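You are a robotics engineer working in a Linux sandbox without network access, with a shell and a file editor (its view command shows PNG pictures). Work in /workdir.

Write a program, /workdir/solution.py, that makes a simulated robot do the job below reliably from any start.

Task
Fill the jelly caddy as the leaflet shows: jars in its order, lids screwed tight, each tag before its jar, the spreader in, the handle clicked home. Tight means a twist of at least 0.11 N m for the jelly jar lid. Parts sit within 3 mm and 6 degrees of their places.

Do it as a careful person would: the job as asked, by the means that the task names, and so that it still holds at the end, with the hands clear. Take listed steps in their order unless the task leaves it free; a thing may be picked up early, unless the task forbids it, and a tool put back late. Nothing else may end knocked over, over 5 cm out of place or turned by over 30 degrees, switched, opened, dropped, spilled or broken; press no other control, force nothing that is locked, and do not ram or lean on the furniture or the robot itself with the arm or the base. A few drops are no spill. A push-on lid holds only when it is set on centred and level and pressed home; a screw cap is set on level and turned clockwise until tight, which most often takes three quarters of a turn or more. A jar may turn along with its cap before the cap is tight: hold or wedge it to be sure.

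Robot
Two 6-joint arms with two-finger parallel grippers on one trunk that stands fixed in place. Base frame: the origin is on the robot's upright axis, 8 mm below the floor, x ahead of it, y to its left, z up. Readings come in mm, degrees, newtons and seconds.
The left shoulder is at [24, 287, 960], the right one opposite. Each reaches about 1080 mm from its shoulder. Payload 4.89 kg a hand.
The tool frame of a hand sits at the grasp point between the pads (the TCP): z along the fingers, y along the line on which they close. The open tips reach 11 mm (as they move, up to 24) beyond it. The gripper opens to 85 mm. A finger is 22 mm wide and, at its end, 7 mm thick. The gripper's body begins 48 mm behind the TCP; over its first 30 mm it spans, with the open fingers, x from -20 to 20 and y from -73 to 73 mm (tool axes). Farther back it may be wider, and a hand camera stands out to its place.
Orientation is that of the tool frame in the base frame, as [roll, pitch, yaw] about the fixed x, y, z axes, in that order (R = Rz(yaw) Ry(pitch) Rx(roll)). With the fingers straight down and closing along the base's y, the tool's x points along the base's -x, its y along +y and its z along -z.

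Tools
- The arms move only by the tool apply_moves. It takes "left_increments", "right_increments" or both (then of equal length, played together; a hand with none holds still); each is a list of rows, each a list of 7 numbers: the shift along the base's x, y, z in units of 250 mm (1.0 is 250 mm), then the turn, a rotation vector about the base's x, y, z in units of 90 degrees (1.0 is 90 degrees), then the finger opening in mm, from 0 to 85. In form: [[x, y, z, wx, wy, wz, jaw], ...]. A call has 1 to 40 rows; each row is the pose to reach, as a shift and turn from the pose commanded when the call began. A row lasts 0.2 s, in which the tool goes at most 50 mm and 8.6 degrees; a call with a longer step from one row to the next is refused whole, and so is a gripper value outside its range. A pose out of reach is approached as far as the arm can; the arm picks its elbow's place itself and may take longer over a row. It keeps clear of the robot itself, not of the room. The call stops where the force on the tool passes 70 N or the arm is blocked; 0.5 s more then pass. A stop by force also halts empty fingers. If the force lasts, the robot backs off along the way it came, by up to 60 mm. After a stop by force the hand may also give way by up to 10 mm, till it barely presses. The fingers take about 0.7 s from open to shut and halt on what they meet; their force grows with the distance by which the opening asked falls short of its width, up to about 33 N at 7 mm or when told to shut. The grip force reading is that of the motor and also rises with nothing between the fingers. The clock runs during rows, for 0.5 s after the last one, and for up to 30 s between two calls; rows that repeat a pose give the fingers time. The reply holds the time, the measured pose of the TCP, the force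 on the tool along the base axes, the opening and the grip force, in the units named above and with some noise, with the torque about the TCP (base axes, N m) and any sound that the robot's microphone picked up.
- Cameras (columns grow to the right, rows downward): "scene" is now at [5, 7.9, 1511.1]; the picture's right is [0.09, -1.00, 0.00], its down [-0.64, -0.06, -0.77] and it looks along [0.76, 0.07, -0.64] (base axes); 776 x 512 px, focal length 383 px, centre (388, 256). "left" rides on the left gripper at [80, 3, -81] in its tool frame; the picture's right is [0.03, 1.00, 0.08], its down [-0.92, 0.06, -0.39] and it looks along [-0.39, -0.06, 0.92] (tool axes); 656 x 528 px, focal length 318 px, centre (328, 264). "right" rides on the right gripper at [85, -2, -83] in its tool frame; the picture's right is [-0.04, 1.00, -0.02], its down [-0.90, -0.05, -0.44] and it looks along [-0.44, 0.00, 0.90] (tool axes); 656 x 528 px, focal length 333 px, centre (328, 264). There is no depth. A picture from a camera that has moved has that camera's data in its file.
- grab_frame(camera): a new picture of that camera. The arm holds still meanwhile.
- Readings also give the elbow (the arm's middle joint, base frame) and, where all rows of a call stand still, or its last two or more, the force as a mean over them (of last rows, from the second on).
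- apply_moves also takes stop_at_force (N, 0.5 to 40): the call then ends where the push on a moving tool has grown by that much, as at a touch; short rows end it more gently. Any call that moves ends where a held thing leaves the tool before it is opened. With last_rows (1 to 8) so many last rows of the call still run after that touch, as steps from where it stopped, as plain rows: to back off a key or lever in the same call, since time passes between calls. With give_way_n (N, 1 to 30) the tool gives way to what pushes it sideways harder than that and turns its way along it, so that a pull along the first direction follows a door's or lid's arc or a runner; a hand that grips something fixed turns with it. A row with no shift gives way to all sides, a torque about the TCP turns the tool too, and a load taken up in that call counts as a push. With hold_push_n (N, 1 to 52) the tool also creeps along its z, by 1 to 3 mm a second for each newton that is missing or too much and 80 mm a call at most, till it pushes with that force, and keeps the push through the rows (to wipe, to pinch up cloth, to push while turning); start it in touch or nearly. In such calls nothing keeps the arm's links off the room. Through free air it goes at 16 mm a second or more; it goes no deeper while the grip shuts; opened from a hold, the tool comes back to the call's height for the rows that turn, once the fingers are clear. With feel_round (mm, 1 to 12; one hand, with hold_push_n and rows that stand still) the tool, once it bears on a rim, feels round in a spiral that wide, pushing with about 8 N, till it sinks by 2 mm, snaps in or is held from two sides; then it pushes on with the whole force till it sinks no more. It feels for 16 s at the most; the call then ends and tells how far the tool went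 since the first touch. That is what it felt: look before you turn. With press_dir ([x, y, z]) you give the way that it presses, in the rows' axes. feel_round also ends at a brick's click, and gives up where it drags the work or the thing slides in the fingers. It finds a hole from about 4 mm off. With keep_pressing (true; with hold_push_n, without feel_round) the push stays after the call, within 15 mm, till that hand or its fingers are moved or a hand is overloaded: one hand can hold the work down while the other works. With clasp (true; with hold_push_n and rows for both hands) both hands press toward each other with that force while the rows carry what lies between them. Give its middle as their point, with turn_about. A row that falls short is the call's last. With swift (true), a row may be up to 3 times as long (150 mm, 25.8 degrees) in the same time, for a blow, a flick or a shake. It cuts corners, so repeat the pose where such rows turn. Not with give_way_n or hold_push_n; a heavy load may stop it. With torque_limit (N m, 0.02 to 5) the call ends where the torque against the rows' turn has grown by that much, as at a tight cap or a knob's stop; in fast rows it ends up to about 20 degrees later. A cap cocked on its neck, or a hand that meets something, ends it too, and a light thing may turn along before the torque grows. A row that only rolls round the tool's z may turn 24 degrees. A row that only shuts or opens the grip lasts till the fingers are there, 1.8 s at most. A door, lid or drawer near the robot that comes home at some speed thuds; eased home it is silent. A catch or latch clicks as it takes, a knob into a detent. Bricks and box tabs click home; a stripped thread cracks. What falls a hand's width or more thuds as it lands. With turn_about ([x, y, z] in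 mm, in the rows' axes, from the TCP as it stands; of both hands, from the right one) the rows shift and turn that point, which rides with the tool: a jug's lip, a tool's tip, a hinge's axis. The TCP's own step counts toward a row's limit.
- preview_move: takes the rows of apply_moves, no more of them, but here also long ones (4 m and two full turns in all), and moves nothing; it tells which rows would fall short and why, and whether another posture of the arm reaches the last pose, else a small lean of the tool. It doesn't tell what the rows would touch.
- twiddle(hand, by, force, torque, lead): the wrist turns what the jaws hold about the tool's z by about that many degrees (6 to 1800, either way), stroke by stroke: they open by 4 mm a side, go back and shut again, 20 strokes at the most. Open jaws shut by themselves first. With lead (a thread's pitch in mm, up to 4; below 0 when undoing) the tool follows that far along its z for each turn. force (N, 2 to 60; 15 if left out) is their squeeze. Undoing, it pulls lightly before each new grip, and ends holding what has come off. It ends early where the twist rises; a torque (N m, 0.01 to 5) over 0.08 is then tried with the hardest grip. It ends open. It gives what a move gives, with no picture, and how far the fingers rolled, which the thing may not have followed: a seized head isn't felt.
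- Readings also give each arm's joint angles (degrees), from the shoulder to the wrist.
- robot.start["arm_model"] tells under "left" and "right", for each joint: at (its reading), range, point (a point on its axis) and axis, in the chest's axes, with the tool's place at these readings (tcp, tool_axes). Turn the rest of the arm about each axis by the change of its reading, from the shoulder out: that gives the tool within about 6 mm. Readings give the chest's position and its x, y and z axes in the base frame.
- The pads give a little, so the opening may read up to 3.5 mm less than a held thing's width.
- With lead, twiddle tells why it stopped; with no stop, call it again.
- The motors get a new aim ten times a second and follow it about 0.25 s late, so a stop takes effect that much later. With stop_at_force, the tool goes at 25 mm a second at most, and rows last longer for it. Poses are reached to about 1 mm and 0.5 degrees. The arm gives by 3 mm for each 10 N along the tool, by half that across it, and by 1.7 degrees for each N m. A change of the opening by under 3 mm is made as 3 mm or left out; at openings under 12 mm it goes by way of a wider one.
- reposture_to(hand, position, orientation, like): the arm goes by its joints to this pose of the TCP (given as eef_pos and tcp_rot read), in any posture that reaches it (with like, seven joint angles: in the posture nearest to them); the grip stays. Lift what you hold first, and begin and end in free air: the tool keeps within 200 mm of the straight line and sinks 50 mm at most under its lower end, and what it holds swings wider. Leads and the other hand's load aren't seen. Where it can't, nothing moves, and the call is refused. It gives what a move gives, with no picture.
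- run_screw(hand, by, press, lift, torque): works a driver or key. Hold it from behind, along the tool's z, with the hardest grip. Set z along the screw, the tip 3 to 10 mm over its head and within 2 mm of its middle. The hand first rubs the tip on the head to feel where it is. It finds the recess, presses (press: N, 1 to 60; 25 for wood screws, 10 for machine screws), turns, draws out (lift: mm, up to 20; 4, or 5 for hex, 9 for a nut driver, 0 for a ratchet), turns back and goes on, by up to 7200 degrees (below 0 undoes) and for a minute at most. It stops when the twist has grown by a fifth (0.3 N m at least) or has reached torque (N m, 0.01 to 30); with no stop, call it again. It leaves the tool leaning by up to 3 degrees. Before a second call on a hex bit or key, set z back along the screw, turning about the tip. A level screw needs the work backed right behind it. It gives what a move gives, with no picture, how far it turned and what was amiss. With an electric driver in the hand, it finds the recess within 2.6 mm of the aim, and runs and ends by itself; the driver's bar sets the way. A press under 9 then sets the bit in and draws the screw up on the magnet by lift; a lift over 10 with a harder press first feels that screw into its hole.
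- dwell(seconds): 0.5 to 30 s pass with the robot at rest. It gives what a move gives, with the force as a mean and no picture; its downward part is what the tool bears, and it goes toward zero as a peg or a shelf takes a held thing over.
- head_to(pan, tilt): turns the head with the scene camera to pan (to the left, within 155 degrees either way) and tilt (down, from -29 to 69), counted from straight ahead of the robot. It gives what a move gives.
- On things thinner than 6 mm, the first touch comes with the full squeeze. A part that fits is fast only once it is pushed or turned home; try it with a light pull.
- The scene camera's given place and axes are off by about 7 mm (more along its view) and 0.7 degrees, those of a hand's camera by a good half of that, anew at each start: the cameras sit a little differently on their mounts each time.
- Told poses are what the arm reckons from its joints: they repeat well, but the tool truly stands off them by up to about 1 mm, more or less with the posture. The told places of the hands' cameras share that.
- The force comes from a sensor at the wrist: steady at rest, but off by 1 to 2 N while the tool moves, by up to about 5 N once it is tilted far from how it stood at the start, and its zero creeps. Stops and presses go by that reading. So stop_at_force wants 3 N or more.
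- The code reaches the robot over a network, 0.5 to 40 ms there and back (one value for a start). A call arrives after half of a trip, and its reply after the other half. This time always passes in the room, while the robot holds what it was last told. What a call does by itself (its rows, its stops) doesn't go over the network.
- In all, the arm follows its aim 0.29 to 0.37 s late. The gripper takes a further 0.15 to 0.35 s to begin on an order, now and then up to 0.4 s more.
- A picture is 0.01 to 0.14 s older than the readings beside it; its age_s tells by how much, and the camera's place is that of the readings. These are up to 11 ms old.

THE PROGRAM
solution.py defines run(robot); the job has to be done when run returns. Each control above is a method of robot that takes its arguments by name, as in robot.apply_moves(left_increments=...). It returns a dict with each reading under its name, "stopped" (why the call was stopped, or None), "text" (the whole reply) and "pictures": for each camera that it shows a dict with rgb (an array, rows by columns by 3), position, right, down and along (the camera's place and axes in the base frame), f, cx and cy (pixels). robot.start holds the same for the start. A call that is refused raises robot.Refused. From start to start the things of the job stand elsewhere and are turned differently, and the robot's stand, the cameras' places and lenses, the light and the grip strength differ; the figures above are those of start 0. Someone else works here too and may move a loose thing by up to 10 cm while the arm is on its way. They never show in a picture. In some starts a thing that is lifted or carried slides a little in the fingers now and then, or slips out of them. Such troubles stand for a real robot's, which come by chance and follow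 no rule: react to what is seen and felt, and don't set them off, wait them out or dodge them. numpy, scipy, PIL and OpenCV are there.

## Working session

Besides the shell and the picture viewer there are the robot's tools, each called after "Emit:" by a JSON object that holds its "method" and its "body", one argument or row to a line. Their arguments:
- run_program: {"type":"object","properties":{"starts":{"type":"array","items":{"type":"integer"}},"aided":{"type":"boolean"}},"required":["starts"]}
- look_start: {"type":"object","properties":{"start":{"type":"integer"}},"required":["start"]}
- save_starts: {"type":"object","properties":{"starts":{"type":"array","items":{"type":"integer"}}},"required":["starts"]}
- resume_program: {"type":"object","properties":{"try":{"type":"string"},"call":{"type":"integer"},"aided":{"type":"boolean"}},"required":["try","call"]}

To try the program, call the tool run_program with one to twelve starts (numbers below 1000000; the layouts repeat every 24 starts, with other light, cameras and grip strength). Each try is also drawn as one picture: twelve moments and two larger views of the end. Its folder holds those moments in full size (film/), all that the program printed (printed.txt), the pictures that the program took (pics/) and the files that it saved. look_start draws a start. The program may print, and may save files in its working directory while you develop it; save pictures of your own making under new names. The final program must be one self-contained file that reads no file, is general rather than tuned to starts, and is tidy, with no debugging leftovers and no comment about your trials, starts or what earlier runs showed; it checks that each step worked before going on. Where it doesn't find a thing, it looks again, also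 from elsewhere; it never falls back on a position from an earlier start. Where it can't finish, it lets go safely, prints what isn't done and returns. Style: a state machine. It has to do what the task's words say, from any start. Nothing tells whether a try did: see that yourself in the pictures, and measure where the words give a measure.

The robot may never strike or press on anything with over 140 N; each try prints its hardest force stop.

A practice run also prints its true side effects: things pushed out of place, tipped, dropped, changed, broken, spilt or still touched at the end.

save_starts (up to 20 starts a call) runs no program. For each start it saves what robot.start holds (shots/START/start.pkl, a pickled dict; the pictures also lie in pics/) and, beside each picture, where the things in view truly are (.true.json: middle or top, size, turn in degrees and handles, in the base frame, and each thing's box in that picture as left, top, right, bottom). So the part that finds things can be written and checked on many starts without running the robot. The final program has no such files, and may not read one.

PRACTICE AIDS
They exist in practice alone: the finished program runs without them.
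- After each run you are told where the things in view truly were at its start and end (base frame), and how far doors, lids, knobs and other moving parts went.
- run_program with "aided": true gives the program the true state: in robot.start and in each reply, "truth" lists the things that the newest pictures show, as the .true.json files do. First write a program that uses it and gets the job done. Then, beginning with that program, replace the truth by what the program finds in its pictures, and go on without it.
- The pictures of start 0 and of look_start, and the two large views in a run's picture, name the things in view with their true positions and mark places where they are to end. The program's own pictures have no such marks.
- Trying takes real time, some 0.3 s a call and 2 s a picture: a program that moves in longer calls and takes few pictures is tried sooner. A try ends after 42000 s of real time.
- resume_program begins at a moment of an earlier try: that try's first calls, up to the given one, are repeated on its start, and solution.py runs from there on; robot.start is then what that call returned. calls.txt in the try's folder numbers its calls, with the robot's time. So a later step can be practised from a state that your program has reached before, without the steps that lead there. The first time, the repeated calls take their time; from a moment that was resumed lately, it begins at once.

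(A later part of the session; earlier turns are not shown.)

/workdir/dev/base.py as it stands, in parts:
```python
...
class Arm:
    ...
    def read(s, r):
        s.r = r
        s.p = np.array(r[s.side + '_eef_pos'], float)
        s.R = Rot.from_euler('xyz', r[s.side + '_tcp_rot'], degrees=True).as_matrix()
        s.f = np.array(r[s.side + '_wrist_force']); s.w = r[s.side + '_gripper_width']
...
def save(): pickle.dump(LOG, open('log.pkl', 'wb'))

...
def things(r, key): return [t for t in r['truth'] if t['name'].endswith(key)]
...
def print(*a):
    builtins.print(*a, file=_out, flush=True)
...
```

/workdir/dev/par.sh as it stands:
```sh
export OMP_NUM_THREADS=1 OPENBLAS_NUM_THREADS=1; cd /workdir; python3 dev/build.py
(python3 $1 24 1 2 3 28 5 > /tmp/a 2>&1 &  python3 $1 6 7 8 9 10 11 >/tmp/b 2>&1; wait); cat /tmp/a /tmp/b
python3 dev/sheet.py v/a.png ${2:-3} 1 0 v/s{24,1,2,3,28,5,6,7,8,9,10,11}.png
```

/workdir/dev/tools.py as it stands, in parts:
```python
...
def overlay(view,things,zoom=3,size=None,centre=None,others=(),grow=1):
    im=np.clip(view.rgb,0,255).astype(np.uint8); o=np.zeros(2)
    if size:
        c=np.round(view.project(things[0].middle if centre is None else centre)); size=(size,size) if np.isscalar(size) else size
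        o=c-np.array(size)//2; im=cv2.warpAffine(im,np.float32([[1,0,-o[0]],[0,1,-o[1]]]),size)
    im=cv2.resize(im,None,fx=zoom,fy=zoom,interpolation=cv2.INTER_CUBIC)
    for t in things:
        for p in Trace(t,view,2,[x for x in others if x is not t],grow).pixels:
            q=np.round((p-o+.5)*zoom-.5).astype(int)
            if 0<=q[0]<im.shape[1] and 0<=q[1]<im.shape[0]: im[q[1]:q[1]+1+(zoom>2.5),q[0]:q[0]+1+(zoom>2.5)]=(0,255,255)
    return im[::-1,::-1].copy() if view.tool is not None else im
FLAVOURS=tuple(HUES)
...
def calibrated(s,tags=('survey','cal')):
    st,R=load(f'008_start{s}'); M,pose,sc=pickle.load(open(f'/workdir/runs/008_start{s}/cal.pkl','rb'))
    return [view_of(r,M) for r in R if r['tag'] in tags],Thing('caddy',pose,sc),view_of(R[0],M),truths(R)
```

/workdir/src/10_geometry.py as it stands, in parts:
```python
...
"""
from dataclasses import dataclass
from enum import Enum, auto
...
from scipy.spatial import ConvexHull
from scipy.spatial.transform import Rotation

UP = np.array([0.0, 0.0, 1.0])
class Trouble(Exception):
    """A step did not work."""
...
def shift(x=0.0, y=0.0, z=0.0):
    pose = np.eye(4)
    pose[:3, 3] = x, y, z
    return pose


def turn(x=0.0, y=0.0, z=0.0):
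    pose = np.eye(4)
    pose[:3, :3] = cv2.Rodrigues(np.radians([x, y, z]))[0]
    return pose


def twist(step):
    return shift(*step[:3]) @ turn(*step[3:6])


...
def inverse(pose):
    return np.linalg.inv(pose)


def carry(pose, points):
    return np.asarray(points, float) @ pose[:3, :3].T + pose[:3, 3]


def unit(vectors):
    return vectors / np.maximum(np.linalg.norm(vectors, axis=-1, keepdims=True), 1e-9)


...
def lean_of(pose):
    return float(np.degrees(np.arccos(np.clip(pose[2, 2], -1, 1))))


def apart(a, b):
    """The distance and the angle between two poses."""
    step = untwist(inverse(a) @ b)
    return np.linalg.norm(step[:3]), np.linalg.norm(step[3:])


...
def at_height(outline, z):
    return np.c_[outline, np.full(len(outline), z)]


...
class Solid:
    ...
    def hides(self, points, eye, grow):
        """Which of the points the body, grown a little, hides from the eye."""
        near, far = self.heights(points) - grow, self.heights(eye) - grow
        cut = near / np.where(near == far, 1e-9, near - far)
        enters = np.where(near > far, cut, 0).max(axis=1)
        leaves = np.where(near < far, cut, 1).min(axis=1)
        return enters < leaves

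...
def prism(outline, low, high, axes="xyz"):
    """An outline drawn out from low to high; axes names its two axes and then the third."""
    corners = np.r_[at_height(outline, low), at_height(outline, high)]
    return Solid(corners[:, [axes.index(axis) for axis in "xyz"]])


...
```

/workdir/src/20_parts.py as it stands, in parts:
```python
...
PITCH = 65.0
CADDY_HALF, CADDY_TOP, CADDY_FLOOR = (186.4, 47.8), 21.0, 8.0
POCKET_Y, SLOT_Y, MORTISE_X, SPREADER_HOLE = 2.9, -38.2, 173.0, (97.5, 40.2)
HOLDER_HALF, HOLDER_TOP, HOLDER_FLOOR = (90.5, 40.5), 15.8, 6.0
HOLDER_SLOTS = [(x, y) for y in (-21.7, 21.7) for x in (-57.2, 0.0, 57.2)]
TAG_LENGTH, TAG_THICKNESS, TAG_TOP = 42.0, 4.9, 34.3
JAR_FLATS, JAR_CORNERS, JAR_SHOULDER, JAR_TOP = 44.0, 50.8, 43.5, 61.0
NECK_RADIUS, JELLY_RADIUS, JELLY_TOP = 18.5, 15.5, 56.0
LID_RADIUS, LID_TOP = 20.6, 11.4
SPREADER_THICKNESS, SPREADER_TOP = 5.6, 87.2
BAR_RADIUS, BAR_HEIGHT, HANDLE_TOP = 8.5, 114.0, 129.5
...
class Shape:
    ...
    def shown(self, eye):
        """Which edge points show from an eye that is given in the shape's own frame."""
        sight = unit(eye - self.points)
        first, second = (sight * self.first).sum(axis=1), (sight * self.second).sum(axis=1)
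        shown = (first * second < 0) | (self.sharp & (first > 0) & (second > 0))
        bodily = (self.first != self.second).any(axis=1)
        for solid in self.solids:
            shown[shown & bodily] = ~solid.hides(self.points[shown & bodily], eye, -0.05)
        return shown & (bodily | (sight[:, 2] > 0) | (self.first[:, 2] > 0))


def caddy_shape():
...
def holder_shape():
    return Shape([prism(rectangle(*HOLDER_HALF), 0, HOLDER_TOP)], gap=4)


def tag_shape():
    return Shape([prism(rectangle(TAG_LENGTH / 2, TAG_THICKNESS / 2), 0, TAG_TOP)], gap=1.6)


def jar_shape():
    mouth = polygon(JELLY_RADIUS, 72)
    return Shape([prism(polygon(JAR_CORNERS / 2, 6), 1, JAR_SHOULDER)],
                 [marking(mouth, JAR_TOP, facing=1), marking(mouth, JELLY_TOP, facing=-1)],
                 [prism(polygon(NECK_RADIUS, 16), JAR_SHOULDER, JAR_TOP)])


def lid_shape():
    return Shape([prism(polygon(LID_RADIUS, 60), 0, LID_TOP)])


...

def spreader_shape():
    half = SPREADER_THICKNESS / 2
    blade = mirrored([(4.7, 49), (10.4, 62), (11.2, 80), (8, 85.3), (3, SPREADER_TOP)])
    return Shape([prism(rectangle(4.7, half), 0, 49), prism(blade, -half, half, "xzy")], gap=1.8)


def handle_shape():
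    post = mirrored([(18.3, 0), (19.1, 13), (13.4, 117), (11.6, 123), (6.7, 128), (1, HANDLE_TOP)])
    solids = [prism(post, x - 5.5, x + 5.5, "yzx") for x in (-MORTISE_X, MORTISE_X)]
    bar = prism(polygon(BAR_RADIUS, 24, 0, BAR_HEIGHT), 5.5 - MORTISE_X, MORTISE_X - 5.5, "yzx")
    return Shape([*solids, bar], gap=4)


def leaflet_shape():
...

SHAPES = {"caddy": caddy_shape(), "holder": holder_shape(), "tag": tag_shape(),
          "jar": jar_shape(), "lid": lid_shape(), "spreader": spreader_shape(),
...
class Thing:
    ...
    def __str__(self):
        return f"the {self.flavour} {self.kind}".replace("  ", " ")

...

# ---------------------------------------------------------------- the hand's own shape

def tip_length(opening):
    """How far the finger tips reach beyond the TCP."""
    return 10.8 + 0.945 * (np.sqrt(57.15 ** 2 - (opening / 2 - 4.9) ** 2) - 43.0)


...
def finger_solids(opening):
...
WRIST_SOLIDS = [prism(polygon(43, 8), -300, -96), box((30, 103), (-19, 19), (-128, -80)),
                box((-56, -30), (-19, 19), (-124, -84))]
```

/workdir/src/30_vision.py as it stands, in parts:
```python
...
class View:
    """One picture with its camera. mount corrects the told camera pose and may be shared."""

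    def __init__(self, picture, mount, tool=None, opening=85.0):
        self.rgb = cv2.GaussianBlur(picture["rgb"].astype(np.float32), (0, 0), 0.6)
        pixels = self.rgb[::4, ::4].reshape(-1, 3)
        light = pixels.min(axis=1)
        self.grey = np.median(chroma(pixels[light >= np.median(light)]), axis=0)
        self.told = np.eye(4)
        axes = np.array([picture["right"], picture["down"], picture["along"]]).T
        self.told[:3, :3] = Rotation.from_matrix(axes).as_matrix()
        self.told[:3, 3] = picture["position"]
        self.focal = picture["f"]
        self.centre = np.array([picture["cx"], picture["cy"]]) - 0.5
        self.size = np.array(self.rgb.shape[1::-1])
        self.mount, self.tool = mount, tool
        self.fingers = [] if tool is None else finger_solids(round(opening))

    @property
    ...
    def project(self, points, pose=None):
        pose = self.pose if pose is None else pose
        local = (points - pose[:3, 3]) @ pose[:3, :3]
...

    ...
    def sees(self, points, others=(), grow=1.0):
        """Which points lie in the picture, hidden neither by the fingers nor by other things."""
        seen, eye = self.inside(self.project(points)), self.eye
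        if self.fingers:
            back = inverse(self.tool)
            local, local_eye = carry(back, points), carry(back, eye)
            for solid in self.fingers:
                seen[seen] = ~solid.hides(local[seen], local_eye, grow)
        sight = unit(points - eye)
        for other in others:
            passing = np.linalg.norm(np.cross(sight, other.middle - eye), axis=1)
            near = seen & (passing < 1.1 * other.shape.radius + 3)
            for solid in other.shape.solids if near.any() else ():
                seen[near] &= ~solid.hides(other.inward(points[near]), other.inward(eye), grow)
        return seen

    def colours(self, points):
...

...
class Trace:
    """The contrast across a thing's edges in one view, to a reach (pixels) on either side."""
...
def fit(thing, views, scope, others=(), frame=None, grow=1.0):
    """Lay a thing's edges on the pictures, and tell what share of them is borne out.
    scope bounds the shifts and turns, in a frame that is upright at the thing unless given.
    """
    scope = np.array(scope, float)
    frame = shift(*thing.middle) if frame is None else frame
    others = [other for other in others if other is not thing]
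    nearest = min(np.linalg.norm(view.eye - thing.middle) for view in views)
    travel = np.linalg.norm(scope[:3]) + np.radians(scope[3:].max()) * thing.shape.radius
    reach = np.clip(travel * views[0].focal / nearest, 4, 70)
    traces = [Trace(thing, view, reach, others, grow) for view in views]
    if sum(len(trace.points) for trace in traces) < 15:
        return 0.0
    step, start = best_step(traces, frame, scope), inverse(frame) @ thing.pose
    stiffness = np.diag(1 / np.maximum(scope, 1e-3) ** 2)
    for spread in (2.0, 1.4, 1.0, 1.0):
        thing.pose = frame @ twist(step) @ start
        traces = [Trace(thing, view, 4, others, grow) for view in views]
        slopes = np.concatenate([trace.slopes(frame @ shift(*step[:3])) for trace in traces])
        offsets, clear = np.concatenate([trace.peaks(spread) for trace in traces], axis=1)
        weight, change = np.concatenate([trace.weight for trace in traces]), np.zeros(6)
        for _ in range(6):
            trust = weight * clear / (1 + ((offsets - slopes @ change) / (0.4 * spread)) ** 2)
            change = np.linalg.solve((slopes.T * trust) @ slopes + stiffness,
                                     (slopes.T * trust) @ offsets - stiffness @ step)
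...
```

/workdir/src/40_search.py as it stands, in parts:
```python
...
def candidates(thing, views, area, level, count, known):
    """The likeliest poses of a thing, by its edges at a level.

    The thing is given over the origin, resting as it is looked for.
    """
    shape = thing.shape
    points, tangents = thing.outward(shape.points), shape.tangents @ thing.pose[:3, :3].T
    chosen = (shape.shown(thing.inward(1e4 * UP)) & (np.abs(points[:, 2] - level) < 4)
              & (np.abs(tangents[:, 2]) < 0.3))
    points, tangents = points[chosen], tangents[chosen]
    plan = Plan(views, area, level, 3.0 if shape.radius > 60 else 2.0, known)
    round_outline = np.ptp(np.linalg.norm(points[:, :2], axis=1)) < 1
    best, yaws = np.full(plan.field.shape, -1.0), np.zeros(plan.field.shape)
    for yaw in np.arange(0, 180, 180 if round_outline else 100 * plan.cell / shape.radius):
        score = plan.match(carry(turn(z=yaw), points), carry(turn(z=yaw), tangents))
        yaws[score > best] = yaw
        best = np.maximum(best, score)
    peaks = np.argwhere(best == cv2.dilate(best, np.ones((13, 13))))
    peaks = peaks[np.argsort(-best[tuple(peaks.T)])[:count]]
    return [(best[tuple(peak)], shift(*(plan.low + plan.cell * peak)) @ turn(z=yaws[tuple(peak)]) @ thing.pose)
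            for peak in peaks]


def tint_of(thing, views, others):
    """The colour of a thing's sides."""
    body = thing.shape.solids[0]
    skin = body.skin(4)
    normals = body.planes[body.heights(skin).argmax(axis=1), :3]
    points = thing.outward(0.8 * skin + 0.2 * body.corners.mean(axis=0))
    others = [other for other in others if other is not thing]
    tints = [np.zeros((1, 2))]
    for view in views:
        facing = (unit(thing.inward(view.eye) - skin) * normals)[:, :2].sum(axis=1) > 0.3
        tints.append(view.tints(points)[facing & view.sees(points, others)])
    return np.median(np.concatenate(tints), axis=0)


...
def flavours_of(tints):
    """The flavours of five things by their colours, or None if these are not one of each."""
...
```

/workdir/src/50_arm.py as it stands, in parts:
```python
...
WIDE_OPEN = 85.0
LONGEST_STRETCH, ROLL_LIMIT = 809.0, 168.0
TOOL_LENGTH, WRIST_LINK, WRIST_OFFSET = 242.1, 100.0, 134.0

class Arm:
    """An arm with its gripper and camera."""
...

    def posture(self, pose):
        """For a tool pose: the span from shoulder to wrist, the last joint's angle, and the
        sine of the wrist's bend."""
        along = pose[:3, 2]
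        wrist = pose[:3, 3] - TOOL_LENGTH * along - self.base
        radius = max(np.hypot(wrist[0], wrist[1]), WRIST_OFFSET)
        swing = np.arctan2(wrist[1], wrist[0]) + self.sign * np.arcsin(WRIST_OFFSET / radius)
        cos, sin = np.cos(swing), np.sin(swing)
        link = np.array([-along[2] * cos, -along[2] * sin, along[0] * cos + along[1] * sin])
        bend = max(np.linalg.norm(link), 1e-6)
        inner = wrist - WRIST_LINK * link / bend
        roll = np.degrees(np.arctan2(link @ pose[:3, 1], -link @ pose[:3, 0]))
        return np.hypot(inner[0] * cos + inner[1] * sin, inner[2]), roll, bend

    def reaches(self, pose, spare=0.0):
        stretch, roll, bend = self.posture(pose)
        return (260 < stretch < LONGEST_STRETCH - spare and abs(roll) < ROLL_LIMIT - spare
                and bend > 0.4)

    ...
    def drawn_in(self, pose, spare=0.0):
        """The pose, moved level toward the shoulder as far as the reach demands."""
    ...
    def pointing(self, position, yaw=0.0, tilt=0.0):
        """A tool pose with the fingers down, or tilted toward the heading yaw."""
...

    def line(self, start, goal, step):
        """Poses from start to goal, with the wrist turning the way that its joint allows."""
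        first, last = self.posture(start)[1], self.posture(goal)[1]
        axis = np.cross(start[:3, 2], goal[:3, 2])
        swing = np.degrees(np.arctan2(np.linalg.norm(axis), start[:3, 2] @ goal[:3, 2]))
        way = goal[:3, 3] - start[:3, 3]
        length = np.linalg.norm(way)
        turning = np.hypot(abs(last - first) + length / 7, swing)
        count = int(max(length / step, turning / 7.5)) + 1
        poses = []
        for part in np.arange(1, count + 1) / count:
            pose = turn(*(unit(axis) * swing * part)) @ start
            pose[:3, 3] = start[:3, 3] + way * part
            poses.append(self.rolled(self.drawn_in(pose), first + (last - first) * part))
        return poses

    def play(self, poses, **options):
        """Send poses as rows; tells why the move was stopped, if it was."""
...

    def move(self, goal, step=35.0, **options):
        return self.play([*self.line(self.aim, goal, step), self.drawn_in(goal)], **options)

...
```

View /workdir/v/a.png

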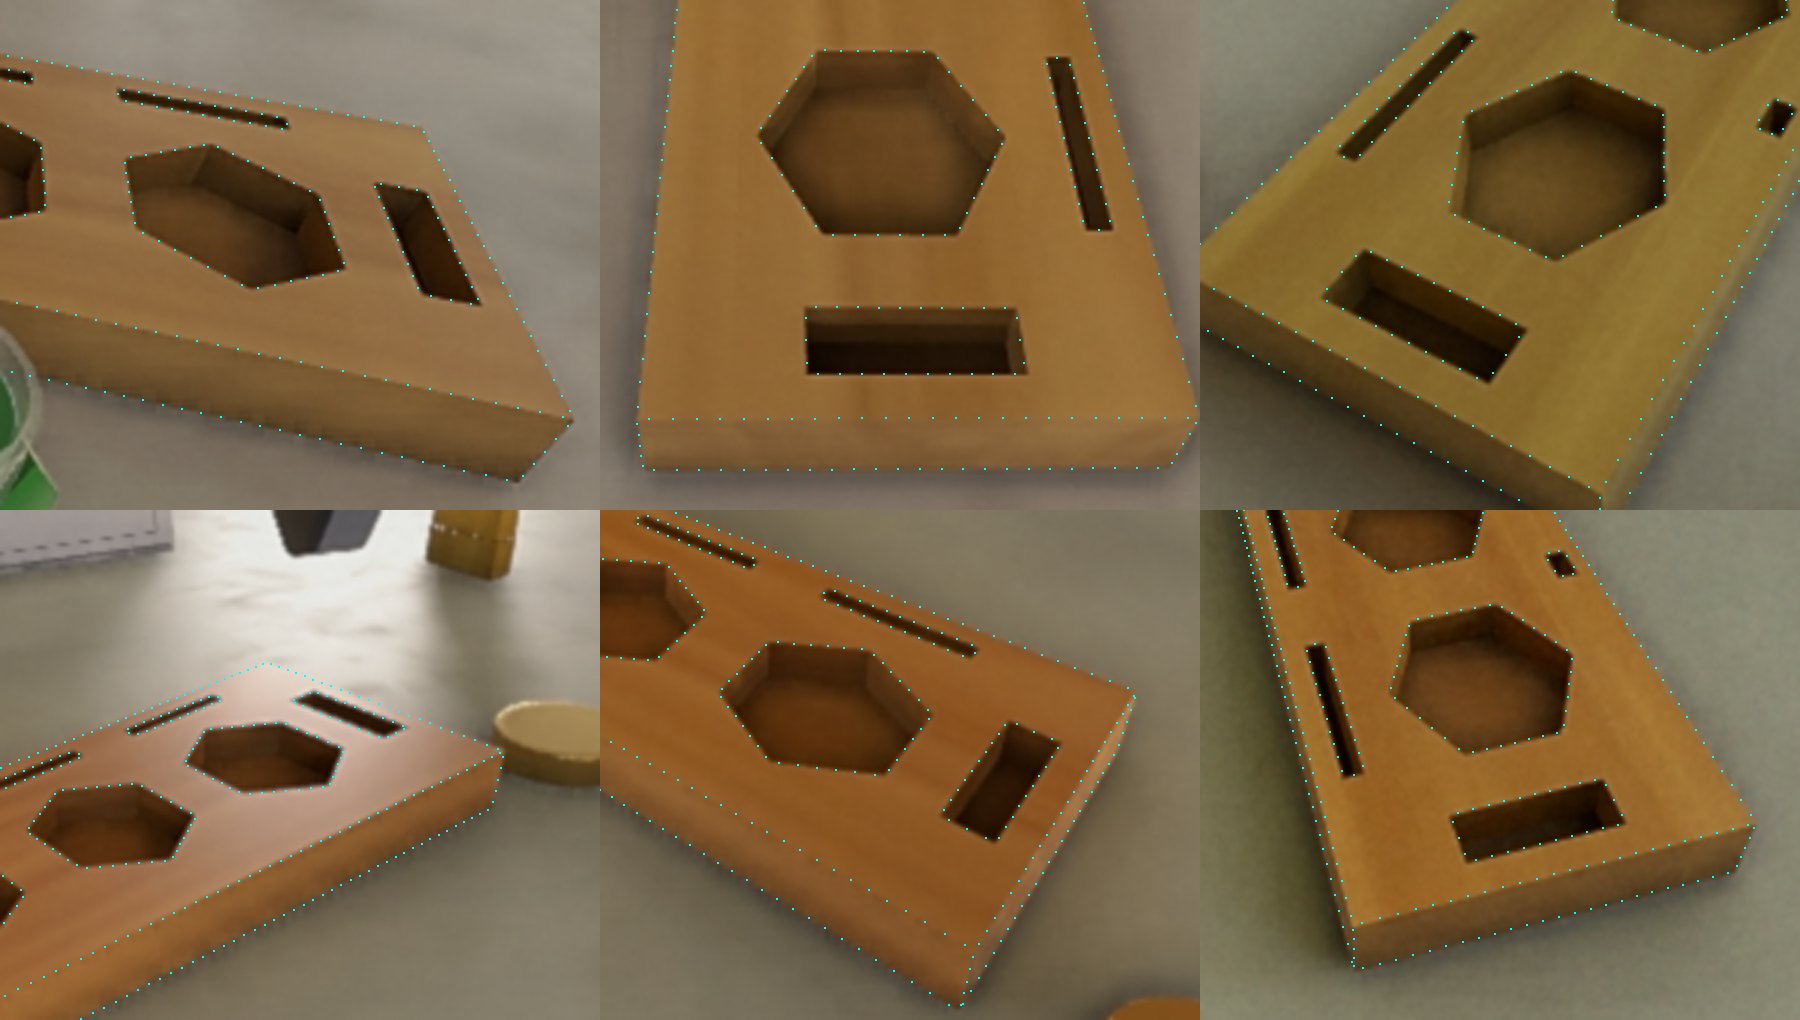

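```bash
cd /workdir && python3 - <<'E'
import re
def sub(p,a,b):
    s=open(p).read(); assert a in s,(p,a); open(p,'w').write(s.replace(a,b))
sub('src/10_geometry.py','import dataclass','import dataclass, field')
sub('src/10_geometry.py','from scipy.spatial.transform','from scipy.spatial.distance import cdist\nfrom scipy.spatial.transform')
p='src/20_parts.py'; s=open(p).read()
s=s.replace("return shown & (bodily | (sight[:, 2] > 0) | (self.first[:, 2] > 0))","return shown & (bodily | (sight[:, 2] > 0) | (self.first[:, 2] > 0))")
i=s.index('SHAPES = {'); j=s.index("# ---------------------------------------------------------------- the hand's own")
s=s[:i]+'''@dataclass(frozen=True)
class Kind:
    shape: Shape
    count: int = 1
    symmetry: int = 360  # the least turn after which it is the same
    level: float = 0.0  # the height of the outline by which it is searched
    seats: tuple = ()  # where its foot comes to rest in the caddy, before any fastening
    depth: float = CADDY_TOP - CADDY_FLOOR  # how far it sinks into its seat


def row_of_seats(y, z):
    return tuple((PITCH * k, y, z) for k in range(-2, 3))


KINDS = {
    "leaflet": Kind(leaflet_shape()),
    "caddy": Kind(caddy_shape(), 1, 360, CADDY_TOP),
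    "holder": Kind(holder_shape(), 1, 180, HOLDER_TOP),
    "spreader": Kind(spreader_shape(), 1, 180, SPREADER_TOP - 2, ((*SPREADER_HOLE, CADDY_FLOOR),)),
    "tag": Kind(tag_shape(), 5, 180, TAG_TOP, row_of_seats(SLOT_Y, CADDY_FLOOR)),
    "handle": Kind(handle_shape(), 1, 180, BAR_HEIGHT, ((0, 0, CADDY_FLOOR),)),
    "jar": Kind(jar_shape(), 5, 60, JELLY_TOP + 2, row_of_seats(POCKET_Y, CADDY_FLOOR)),
    "lid": Kind(lid_shape(), 5, 20, LID_TOP - 1,
                row_of_seats(POCKET_Y, CADDY_FLOOR + JAR_TOP - LID_DROP), LID_DROP),
}


@dataclass(eq=False)
class Thing:
    kind: str
    pose: np.ndarray
    scale: float = 1.0
    flavour: str = ""
    tint: np.ndarray = None
    guests: list = field(default_factory=list)  # what stands in it and moves with it

    def __str__(self):
        return f"the {self.flavour} {self.kind}".replace("  ", " ")

    @property
    def shape(self):
        return KINDS[self.kind].shape

    @property
    def middle(self):
        return self.outward(self.shape.middle)

    @property
    def skin(self):
        return self.outward(self.shape.skin)

    def outward(self, points):
        return carry(self.pose, np.asarray(points) * self.scale)

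    def inward(self, points):
        return (points - self.pose[:3, 3]) @ self.pose[:3, :3] / self.scale

    def distance(self, points):
        return np.min([solid.distance(self.inward(points)) for solid in self.shape.solids], axis=0)

    def frame(self, x=0.0, y=0.0, z=0.0):
        """The pose of a spot on the thing, given in nominal sizes."""
        return self.pose @ shift(*(np.array([x, y, z]) * self.scale))

    def at(self, pose):
        return Thing(self.kind, pose, self.scale, self.flavour)

    def move_to(self, pose):
        for guest in self.guests:
            guest.pose = pose @ inverse(self.pose) @ guest.pose
        self.pose = pose


'''+s[j:]
s=s.replace("LID_RADIUS, LID_TOP = 20.6, 11.4","LID_RADIUS, LID_TOP, LID_DROP, THREAD_PITCH = 20.6, 11.4, 4.2, 4.0")
open(p,'w').write(s)

p='src/30_vision.py'
sub(p,'''    def __init__(self, picture, mount, tool=None, opening=85.0):''','''    def __init__(self, picture, mount, hands=()):''')
sub(p,'''"""One picture with its camera. mount corrects the told camera pose and may be shared."""''','''"""One picture with its camera.

    mount corrects the told camera pose and is shared by all views of that camera; hands are
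    the poses and solids of the grippers that may be in the picture.
    """''')
sub(p,'''        self.mount, self.tool = mount, tool
        self.fingers = [] if tool is None else finger_solids(round(opening))
''','''        self.mount, self.hands = mount, hands
''')
sub(p,'''        if self.fingers:
            back = inverse(self.tool)
            local, local_eye = carry(back, points), carry(back, eye)
            for solid in self.fingers:
''','''        for tool, solids in self.hands:
            local, local_eye = carry(inverse(tool), points), carry(inverse(tool), eye)
            for solid in solids:
''')
sub(p,"        shape = thing.shape\n        chosen =","        shape, others = thing.shape, [other for other in others if other is not thing]\n        chosen =")
sub(p,"    others = [other for other in others if other is not thing]\n    nearest","    nearest")
sub(p,"traces = [Trace(thing, view, reach, others, grow) for view in views]","traces = [Trace(part, view, reach, others, grow)\n              for part in (thing, *thing.guests) for view in views]")
sub(p,"thing.pose = frame @ twist(step) @ start","thing.move_to(frame @ twist(step) @ start)")
sub('src/40_search.py','''    return [(best[tuple(peak)], shift(*(plan.low + plan.cell * peak)) @ turn(z=yaws[tuple(peak)]) @ thing.pose)
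            for peak in peaks]''','''    return [shift(*(plan.low + plan.cell * peak)) @ turn(z=yaws[tuple(peak)]) @ thing.pose
            for peak in peaks if best[tuple(peak)] > 0.5 * best.max() or best[tuple(peak)] > 0.19]''')

p='src/50_arm.py'
s=open(p).read()
i=s.index("    def posture"); j=s.index("    def reaches")
s=s[:i]+'''    def wrist(self, pose):
        """For a tool pose: the wrist's three joints from the tool on, as seen from the base."""
        along = pose[:3, 2]
        last = pose[:3, 3] - TOOL_LENGTH * along - self.base
        radius = max(np.hypot(last[0], last[1]), WRIST_OFFSET)
        swing = np.arctan2(last[1], last[0]) + self.sign * np.arcsin(WRIST_OFFSET / radius)
        cos, sin = np.cos(swing), np.sin(swing)
        link = np.array([-along[2] * cos, -along[2] * sin, along[0] * cos + along[1] * sin])
        middle = last - WRIST_LINK * unit(link)
        return last, middle, middle + self.sign * WRIST_OFFSET * np.array([-sin, cos, 0])

    def posture(self, pose):
        """For a tool pose: the span from shoulder to wrist, the last joint's angle, and the
        sine of the tool's lean out of the arm's plane."""
        last, middle, first = self.wrist(pose)
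        x, y, _ = (last - middle) @ pose[:3, :3]
        return (np.linalg.norm(first), np.degrees(np.arctan2(y, -x)),
                abs((first - middle) @ pose[:3, 2]) / WRIST_OFFSET)

    def spine(self, pose):
        """Points along the middle of the wrist and the forearm."""
        last, middle, first = self.wrist(pose)
        span = np.linalg.norm(first)
        ahead = (span ** 2 + UPPER_ARM ** 2 - FOREARM ** 2) / (2 * span)
        above = np.sqrt(max(UPPER_ARM ** 2 - ahead ** 2, 0))
        elbow = ahead * unit(first) + above * unit(np.cross(np.cross(first, UP), first))
        return self.base + np.r_[[last, middle], np.linspace(first, elbow, 5)]

'''+s[j:]
s=s.replace('''        stretch, roll, bend = self.posture(pose)''','''        stretch, roll, lean = self.posture(pose)''').replace("and bend > 0.4)","and lean < 0.85)")
s=s.replace("TOOL_LENGTH, WRIST_LINK, WRIST_OFFSET = 242.1, 100.0, 134.0","UPPER_ARM, FOREARM, WRIST_OFFSET, WRIST_LINK, TOOL_LENGTH = 425.0, 392.0, 134.0, 100.0, 242.1")
s=s.replace('''    def line(self''','''    def watching(self, point, yaw, tilt, distance):
        """A tool pose from which the camera has a point in view, clear of the fingers."""
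        spot = self.camera[:3, 3] + distance * unit(np.array([-0.17, 0, 1]))
        return self.pointing(point, yaw, tilt) @ shift(*-spot)

    def line(self''')
i=s.index("    def move(")
s=s[:i]+'''    def move(self, goal, step=12.0, **options):
        return self.play([*self.line(self.aim, goal, step), self.drawn_in(goal)], **options)

    def steer(self, goal, step=12.0, **options):
        """Move by as much as the measured pose is off the goal."""
        return self.move(goal @ inverse(self.pose) @ self.aim, step, **options)

    def grip(self, opening):
        self.jaw = opening
        self.play([self.aim])

    def look(self, *beside):
        """A new picture, with the other arms that may show in it."""
        hands = [(self.pose, finger_solids(round(self.opening)))]
        hands += [(arm.pose, finger_solids(round(arm.opening)) + WRIST_SOLIDS) for arm in beside]
        return View(self.robot.grab_frame(camera=self.side)["pictures"][self.side], self.mount, hands)
'''
open(p,'w').write(s)
E
cat > src/45_bench.py <<'E'


# ---------------------------------------------------------------- what stands where

WORK_AREA = np.array([(430, -850), (1270, 850)])
USUAL_TABLE_HEIGHT = 730.0
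GOOD_FIT = 0.45


def best_of(thing, poses, views, scopes, others=()):
    """Fit a thing from several poses and leave it at the best; tells how good that is."""
    outcomes = [(0.0, thing.pose)]
    for pose in poses:
        thing.move_to(pose)
        support = [fit(thing, views, scope, others) for scope in scopes][-1]
        outcomes.append((support, thing.pose))
    support, pose = max(outcomes, key=lambda outcome: outcome[0])
    thing.move_to(pose)
    return support


def closest_views(thing, views, count=6):
    views = sorted(views, key=lambda view: (not view.sees(thing.middle[None])[0],
                                            np.linalg.norm(view.eye - thing.middle)))
    return views[:count]


@dataclass(eq=False)
class Seat:
    """A part's place in the caddy."""

    kind: str
    spot: tuple
    flavour: str
    fastened: bool

    def __str__(self):
        return f"the {self.flavour} {self.kind}".replace("  ", " ")

    def takes(self, thing):
        return thing.kind == self.kind and thing.flavour in ("", self.flavour)


class Bench:
    """What is known of the table and the things on it."""

    def __init__(self, caddy, leaflet):
        self.caddy, self.leaflet = caddy, leaflet
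        self.table, self.scale = caddy.pose[2, 3], caddy.scale
        self.things = [caddy, leaflet]
        self.clutter = np.zeros((0, 3))
        self.ground = np.zeros((0, 2))  # spots that have borne a thing

    def all(self, *kinds):
        return [thing for thing in self.things if thing.kind in kinds]

    def missing(self):
        return [kind for kind in KINDS if len(self.all(kind)) < KINDS[kind].count]

    def remove(self, thing):
        self.things = [other for other in self.things if other is not thing]
        for host in self.things:
            host.guests = [guest for guest in host.guests if guest is not thing]

    def add(self, thing):
        self.remove(thing)
        for host in self.all("caddy", "holder"):
            if host.distance(at_height(thing.pose[None, :2, 3], self.table + 5))[0] < 0:
                host.guests.append(thing)
        self.things.append(thing)

    def occupant(self, seat):
        """The right part, if it stands in a seat."""
        for thing in filter(seat.takes, self.caddy.guests):
            off = self.caddy.inward(thing.pose[:3, 3]) - seat.spot
            if np.hypot(*off[:2]) < 3 and off[2] < 7 and lean_of(thing.pose) < 8:
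                return thing
        return None

    def track(self, thing, views, scope):
        """Bring a thing's pose up to date; tells whether it is still about where it was."""
        before = thing.pose
        if fit(thing, closest_views(thing, views), scope, self.things) > GOOD_FIT:
            return True
        thing.move_to(before)
        return False

    def take_stock(self, views):
        """Check all known things against views of the whole table, and search for the rest."""
        if not self.track(self.caddy, views, (6, 6, 0, 0, 0, 2)):
            self.find_caddy(views)
        for thing in self.all(*KINDS.keys() - {"caddy", "leaflet"}):
            if not self.track(thing, views, (4, 4, 0, 0, 0, 4)):
                self.remove(thing)
        for kind in self.missing():
            self.admit(kind, self.sockets(kind), views, (3, 3, 0, 2, 2, 3))
            if kind in self.missing():
                self.search(kind, views)
        for kind in ("tag", "jar"):
            flavours = flavours_of([thing.tint for thing in self.all(kind)])
            for k, thing in enumerate(self.all(kind)):
                if flavours:
                    thing.flavour = flavours[k]
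                elif not thing.flavour:
                    self.remove(thing)
        if not self.missing():
            corners = np.concatenate([thing.outward(thing.shape.corners) for thing in self.things])
            self.ground = np.r_[self.ground, corners[corners[:, 2] < self.table + 5, :2]]
            self.find_clutter(views)

    def find_caddy(self, views):
        sought = self.caddy.at(shift(z=self.table))
        poses = candidates(sought, views, WORK_AREA, self.table + CADDY_TOP * self.scale, 3, [])
        poses += [pose @ turn(z=180) for pose in poses]
        if best_of(self.caddy, poses, views, [(8, 8, 0, 0, 0, 2)], self.caddy.guests) < GOOD_FIT:
            raise Trouble("the caddy is not to be seen")

    def sockets(self, kind):
        """The poses in which the caddy and the tag holder can hold a kind of part."""
        holders = self.all("holder") if kind in ("tag", "spreader") else []
        return ([self.caddy.frame(*spot) for spot in KINDS[kind].seats]
                + [holder.frame(*slot, HOLDER_FLOOR) for holder in holders for slot in HOLDER_SLOTS])

    def search(self, kind, views):
        sought = Thing(kind, shift(z=self.table), self.scale)
        level = self.table + KINDS[kind].level * self.scale
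        poses = candidates(sought, views, WORK_AREA, level, KINDS[kind].count + 5, self.things)
        scope = {"handle": (50, 6, 0, 0, 0, 2), "jar": (5, 5, 0, 0, 0, 30)}
        self.admit(kind, poses, views, scope.get(kind, (6, 6, 0, 0, 0, 4)))

    def admit(self, kind, poses, views, scope):
        """Take in those guesses of a kind of part that the views bear out best."""
        guesses = [Thing(kind, pose, self.scale) for pose in poses]
        supports = [fit(guess, closest_views(guess, views), scope, self.things,
                        guess.frame(*guess.shape.middle)) for guess in guesses]
        for k in np.argsort(supports)[::-1]:
            guess = guesses[k]
            if supports[k] < GOOD_FIT + 0.05 or kind not in self.missing():
                break
            guess.tint = tint_of(guess, closest_views(guess, views, 8), self.things)
            overlap = min(other.distance(guess.middle[None])[0] for other in self.things)
            if overlap > 0 and np.linalg.norm(guess.tint) > 0.1:
                self.add(guess)

    def find_clutter(self, views):
        """Dark things that are no part of the kit: what looks dark from all sides."""
        low, high = self.ground.min(axis=0) - 150, self.ground.max(axis=0) + 150
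        spots = np.mgrid[low[0]:high[0]:8, low[1]:high[1]:8].reshape(2, -1).T
        greys = [np.percentile(view.rgb, 60) for view in views]
        layers = []
        for height in range(15, 150, 10):
            points = at_height(spots, self.table + height)
            seen = np.array([view.sees(points, self.things, 4) for view in views])
            dark = np.array([view.colours(points).max(axis=1) < 0.55 * grey
                             for view, grey in zip(views, greys)])
            layers.append(points[(dark | ~seen).all(axis=0) & (seen.sum(axis=0) > 1)])
            spots = layers[-1][:, :2]
        self.clutter = np.concatenate(layers)
E
cat > src/60_planner.py <<'E'


# ---------------------------------------------------------------- planning

RISE, BACK = 28.0, 65.0  # how far a part is lifted straight up, and an empty hand drawn back
LINK_RADIUS = 68.0


@dataclass(eq=False)
class Grasp:
    pose: np.ndarray  # of the tool, in the part's frame
    width: float
    cost: float
    final: bool = True  # whether the part can be put into its seat with it

    @property
    def opening(self):
        return self.width + 13

    @property
    def release(self):
        return self.width + 8


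def pinch(thing, point, yaw, tilt, width, bite, cost=0.0, aside=0.0, roll=0.0, final=True):
    """A grasp whose finger tips reach by bite beyond a point of the part."""
    width *= thing.scale
    pose = (shift(*np.multiply(point, thing.scale)) @ turn(x=roll) @ turn(z=yaw)
            @ turn(y=180 - tilt) @ shift(aside, 0, bite - tip_length(width)))
    return Grasp(pose, width, cost + (tilt / 25) ** 2, final)


def grasps_of(thing):
    tilts = range(-60, 61, 10)
    if thing.kind == "tag":
        point = (0, 0, TAG_TOP - 6)
        return [grasp for yaw, tilt in product((0, 180), tilts)
                for grasp in (pinch(thing, point, yaw, tilt, TAG_THICKNESS, 7),
                              pinch(thing, point, yaw + 90, tilt, TAG_LENGTH, 7, cost=3))]
    if thing.kind == "spreader":
        return [pinch(thing, (0, 0, SPREADER_TOP - 9), yaw, tilt, SPREADER_THICKNESS, 8)
                for yaw, tilt in product((0, 180), tilts)]
    if thing.kind == "jar":
        return ([pinch(thing, (0, 0, JAR_SHOULDER - 4), yaw, tilt, JAR_FLATS, 7)
                 for yaw, tilt in product(range(30, 360, 60), tilts)]
                + [pinch(thing, (0, 0, JAR_TOP - 8), yaw, tilt, 2 * NECK_RADIUS, 1, 4, final=False)
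                   for yaw, tilt in product(range(0, 360, 15), tilts)])
    if thing.kind == "lid":
        return [pinch(thing, (0, 0, 2.8 + abs(tilt) / 15), yaw, tilt, 2 * LID_RADIUS, 0,
                      aside=-6 * np.sign(tilt), final=tilt == 0)
                for yaw, tilt in product(range(0, 360, 20), tilts)]
    return [pinch(thing, (0, 0, BAR_HEIGHT), yaw, tilt, 2 * BAR_RADIUS, 11, (roll / 25) ** 2,
                  roll=roll) for yaw, tilt, roll in product((0, 180), tilts[3:-3], tilts)]


@dataclass
class Move:
    """One pick and place."""

    arm: Arm
    thing: Thing
    grasp: Grasp
    goal: np.ndarray
    cost: float
    seat: Seat = None


class Planner:
    """Finds grasps and ways among the things as they stand now, with one of them set apart."""

    def __init__(self, bench, thing=None):
        self.bench, self.thing = bench, thing
        self.cloud = np.concatenate([other.skin for other in bench.things if other is not thing])

    @staticmethod
    def hand_gap(cloud, tool, opening):
        local = (cloud - tool[:3, 3]) @ tool[:3, :3]
        gap = 30.0
        for solids, middle, half, slack in ((finger_solids(round(opening)), -35, (45, 100, 90), 0),
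                                            (WRIST_SOLIDS, -180, (135, 80, 135), 8)):
            near = local[(np.abs(local - middle * UP) < half).all(axis=1)]
            gap = min(gap, *(solid.distance(near).min(initial=99) - slack for solid in solids))
        return gap

    def gap(self, arm, tool, opening, hold=None):
        """How near the arm, its hand and a held thing come to anything else (30 at most)."""
        spine, table = arm.spine(tool), self.bench.table
        gaps = [self.hand_gap(self.cloud, tool, opening),
                max(self.hand_gap(self.bench.clutter, tool, opening) - 8, 1.6),
                min(cdist(spine, self.cloud).min(), spine[:, 2].min() - table) - LINK_RADIUS,
                5 * (lowest(tool, finger_solids(round(opening))) - table),
                lowest(tool, WRIST_SOLIDS) - table - 8]
        if hold is not None:
            load = self.thing.at(tool @ hold)
            near = cdist([load.middle], self.cloud)[0] < load.shape.radius + 35
            gaps.append(load.distance(self.cloud[near]).min(initial=99))
        return min(gaps)

    def strain(self, arm, pose, grasp, opening):
        """How awkward it is to take or leave the thing at a pose; infinite where it can't be."""
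        tool = pose @ grasp.pose
        raised = shift(z=RISE) @ tool
        if not (arm.reaches(tool, 2) and arm.reaches(raised, 2)):
            return np.inf
        stations = [(tool @ shift(z=-back), None) for back in np.linspace(0, BACK, 4)]
        stations += [(arm.drawn_in(shift(z=up) @ raised @ shift(z=-back)), inverse(grasp.pose))
                     for up, back in ((0, 0), (0, BACK), (50, BACK), (100, BACK))]
        gap = np.inf
        for station, hold in stations:
            gap = min(gap, self.gap(arm, station, opening, hold))
            if gap < 1.5:
                return np.inf
        stretch, roll, _ = arm.posture(raised)
        return 10 / gap + (roll / 150) ** 2 + 15 / (LONGEST_STRETCH + 5 - stretch)

    def best_move(self, arms, start, goals, grasps):
        """The easiest way to bring the thing from one pose to any of some others in one go."""
        best, bound = None, np.inf
        for grasp, arm in product(sorted(grasps, key=lambda grasp: grasp.cost), arms):
            within = [goal for goal in goals
                      if grasp.cost + 1 < bound and arm.reaches(goal @ grasp.pose)]
            taking = grasp.cost + self.strain(arm, start, grasp, grasp.opening) if within else np.inf
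            for goal in within if taking < bound else ():
                cost = taking + self.strain(arm, goal, grasp, grasp.release)
                if cost < bound:
                    best, bound = Move(arm, self.thing, grasp, goal, cost), cost
        return best

    def free_spots(self, arms):
        """Poses on the bare table for the thing, those best in reach of both arms first."""
        bench, ground = self.bench, prism(self.bench.ground, -1e4, 1e4)
        low, high = bench.ground.min(axis=0), bench.ground.max(axis=0)
        spots = at_height(np.mgrid[low[0]:high[0]:30, low[1]:high[1]:30].reshape(2, -1).T, bench.table)
        spots = spots[ground.distance(spots) < -10]
        room = cdist(spots[:, :2], np.r_[self.cloud[::3], bench.clutter][:, :2]).min(axis=1)
        spans = cdist(spots, [arm.base for arm in arms])
        cost = spans.max(axis=1) + spans.min(axis=1) - 6 * np.minimum(room, 90)
        return [shift(*spots[k]) for k in np.argsort(cost) if room[k] > 50]

    def move_to_seat(self, arms, seat):
        grasps = [grasp for grasp in grasps_of(self.thing) if grasp.final]
        move = self.best_move(arms, self.thing.pose, self.seat_poses(seat), grasps)
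        if move:
            move.seat = seat
        return move

    def seat_poses(self, seat):
        return [self.bench.caddy.frame(*seat.spot) @ turn(z=yaw)
                for yaw in range(0, 360, KINDS[seat.kind].symmetry)]

    def move_to_stopover(self, arms, seat):
        """A move to a spot on the table from which a new grasp brings the thing to its seat."""
        grasps, moves = grasps_of(self.thing), []
        finals = [grasp for grasp in grasps if grasp.final]
        firsts = [grasp for grasp in grasps if any(
            np.isfinite(self.strain(arm, self.thing.pose, grasp, grasp.opening)) for arm in arms)]
        for spot in self.free_spots(arms)[:60:3] if firsts else ():
            symmetry = KINDS[seat.kind].symmetry
            for yaw in range(0, symmetry, 30):
                goals = [spot @ turn(z=angle) for angle in range(yaw, 360, max(symmetry, 60))]
                first = self.best_move(arms, self.thing.pose, goals, firsts)
                second = first and self.best_move(arms, first.goal, self.seat_poses(seat), finals)
                if second:
                    first.cost += second.cost
                    moves.append(first)
            if len(moves) > 1:
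                break
        return min(moves, key=lambda move: move.cost, default=None)

    def route(self, arm, goal, hold=None):
        """Poses that take an arm up, across and down to a goal, as low as is safe."""
        ends, routes = (arm.aim, goal), []
        hang = max(tool[2, 3] - lowest(tool, finger_solids(0) + WRIST_SOLIDS) for tool in ends)
        if hold is not None:
            hang = max(tool[2, 3] - lowest(tool @ hold, self.thing.shape.solids) for tool in ends)
        base = self.bench.table + hang + (150 if hold is None else 85)
        for inward, extra in product((0, 90), (0, 35, 70, 130)):
            tops = [arm.drawn_in(shift(-inward, 0, max(base + extra - tool[2, 3], 0)) @ tool)
                    for tool in ends]
            stops = [arm.aim, *tops, goal]
            poses = [pose for a, b in zip(stops, stops[1:])
                     for pose in arm.line(a, b, 35 if hold is None else 22)]
            gaps = np.array([self.gap(arm, pose, max(arm.jaw, arm.opening), hold) for pose in poses])
            if gaps.min() >= min(20, gaps[0], gaps[-1]):
                return poses
            routes.append((np.exp(-gaps / 5).sum(), gaps.min(), poses))
        _, gap, poses = min(routes, key=lambda route: route[0])
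        if gap < 0:
            raise Trouble("there is no free way for the hand")
        return poses

    def lookout(self, arm, worker, seat):
        """A pose from which the free arm sees the held thing and its seat from another side."""
        thing, point = self.thing, self.bench.caddy.outward(seat.spot)
        busy = np.r_[worker.spine(worker.pose), carry(worker.pose, HAND_SPINE)]
        known = unit(point - carry(worker.pose, worker.camera[:3, 3]))
        foot = thing.skin[thing.shape.skin[:, 2] < 25]
        best, best_merit = None, 0.0
        for yaw, tilt, distance in product(range(-15, 106, 15), (25, 45), (250, 320, 400)):
            tool = arm.watching(point, -arm.sign * yaw, tilt, distance + thing.shape.radius / 2)
            spine = np.r_[arm.spine(tool), carry(tool, HAND_SPINE)]
            if not arm.reaches(tool, 10) or cdist(spine, busy).min() < 2 * LINK_RADIUS + 50:
                continue
            eye = carry(tool, arm.camera[:3, 3])
            hidden = np.any([solid.hides(other.inward(foot), other.inward(eye), 0)
                             for other in self.bench.things if other is not thing
                             for solid in other.shape.solids], axis=0)
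            merit = np.linalg.norm(np.cross(unit(point - eye), known)) * (1.2 - hidden.mean())
            if merit / distance > best_merit and self.gap(arm, tool, WIDE_OPEN) > 20:
                best, best_merit = tool, merit / distance
        return best
E
cat >> src/20_parts.py <<'E'
HAND_SPINE = np.array([(0, 0, -40), (0, 0, -140), (50, 0, -100)])


def lowest(pose, solids):
    return min((solid.corners @ pose[2, :3]).min() for solid in solids) + pose[2, 3]
E
sed -i 's/View(p,mounts\[s\],tool_of(r\[.read.\],s),r\[.read.\]\[s+._gripper_width.\])/View(p,mounts[s],[(tool_of(r["read"],s),finger_solids(round(r["read"][s+"_gripper_width"])))])/; s/if view.tool is not None/if view.hands/' dev/tools.py
cat >> dev/tools.py <<'E'
def fake_arms(st):
    class R: pass
    R.start=dict(st); R.start['pictures']={k:dict(p,rgb=np.zeros((8,8,3))) for k,p in st['pictures'].items()}
    return [Arm(R,'right'),Arm(R,'left')]
E
cat > dev/t13.py <<'E'
from tools import *
import time
for s in map(int,sys.argv[1:]):
    V,caddy,scene,T=calibrated(s,('survey','cal','leaflet')); z=caddy.pose[2,3]; sc=caddy.scale; t0=time.time()
    g=Thing('leaflet',np.eye(4))
    best_of(g,[shift(x,y,z)@turn(z=-90) for x in (900,1000,1100,1200) for y in range(-500,501,125)],[scene],((80,80,0,0,0,25),(20,20,15,0,0,6)))
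    g.pose[2,3]=z; fit(g,[v for v in V if v.rec['tag']=='leaflet'],(50,35,0,0,0,6))
    B=Bench(caddy,g); B.take_stock(V); print(s,'missing',B.missing(),len(B.clutter),f'{time.time()-t0:.0f}s')
    pickle.dump(B,open(f'/workdir/runs/008_start{s}/bench.pkl','wb'))
    for p in scene.project(B.clutter).round().astype(int): cv2.circle(scene.rgb,tuple(map(int,p)),0,(255,0,0))
    Image.fromarray(overlay(scene,B.things,1.2,(530,240),caddy.middle+[80,100,0])).save(f'/workdir/v/s{s}.png')
E
bash dev/par.sh dev/t13.py 3
```

```text
24 missing [] 505 22s
1 missing [] 791 22s
2 missing [] 607 18s
3 missing [] 128 23s
28 missing [] 66 20s
5 missing [] 175 22s
6 missing ['jar'] 0 23s
7 missing [] 174 22s
8 missing [] 175 21s
9 missing ['tag'] 0 20s
10 missing ['lid'] 0 18s
11 missing [] 10 17s
```

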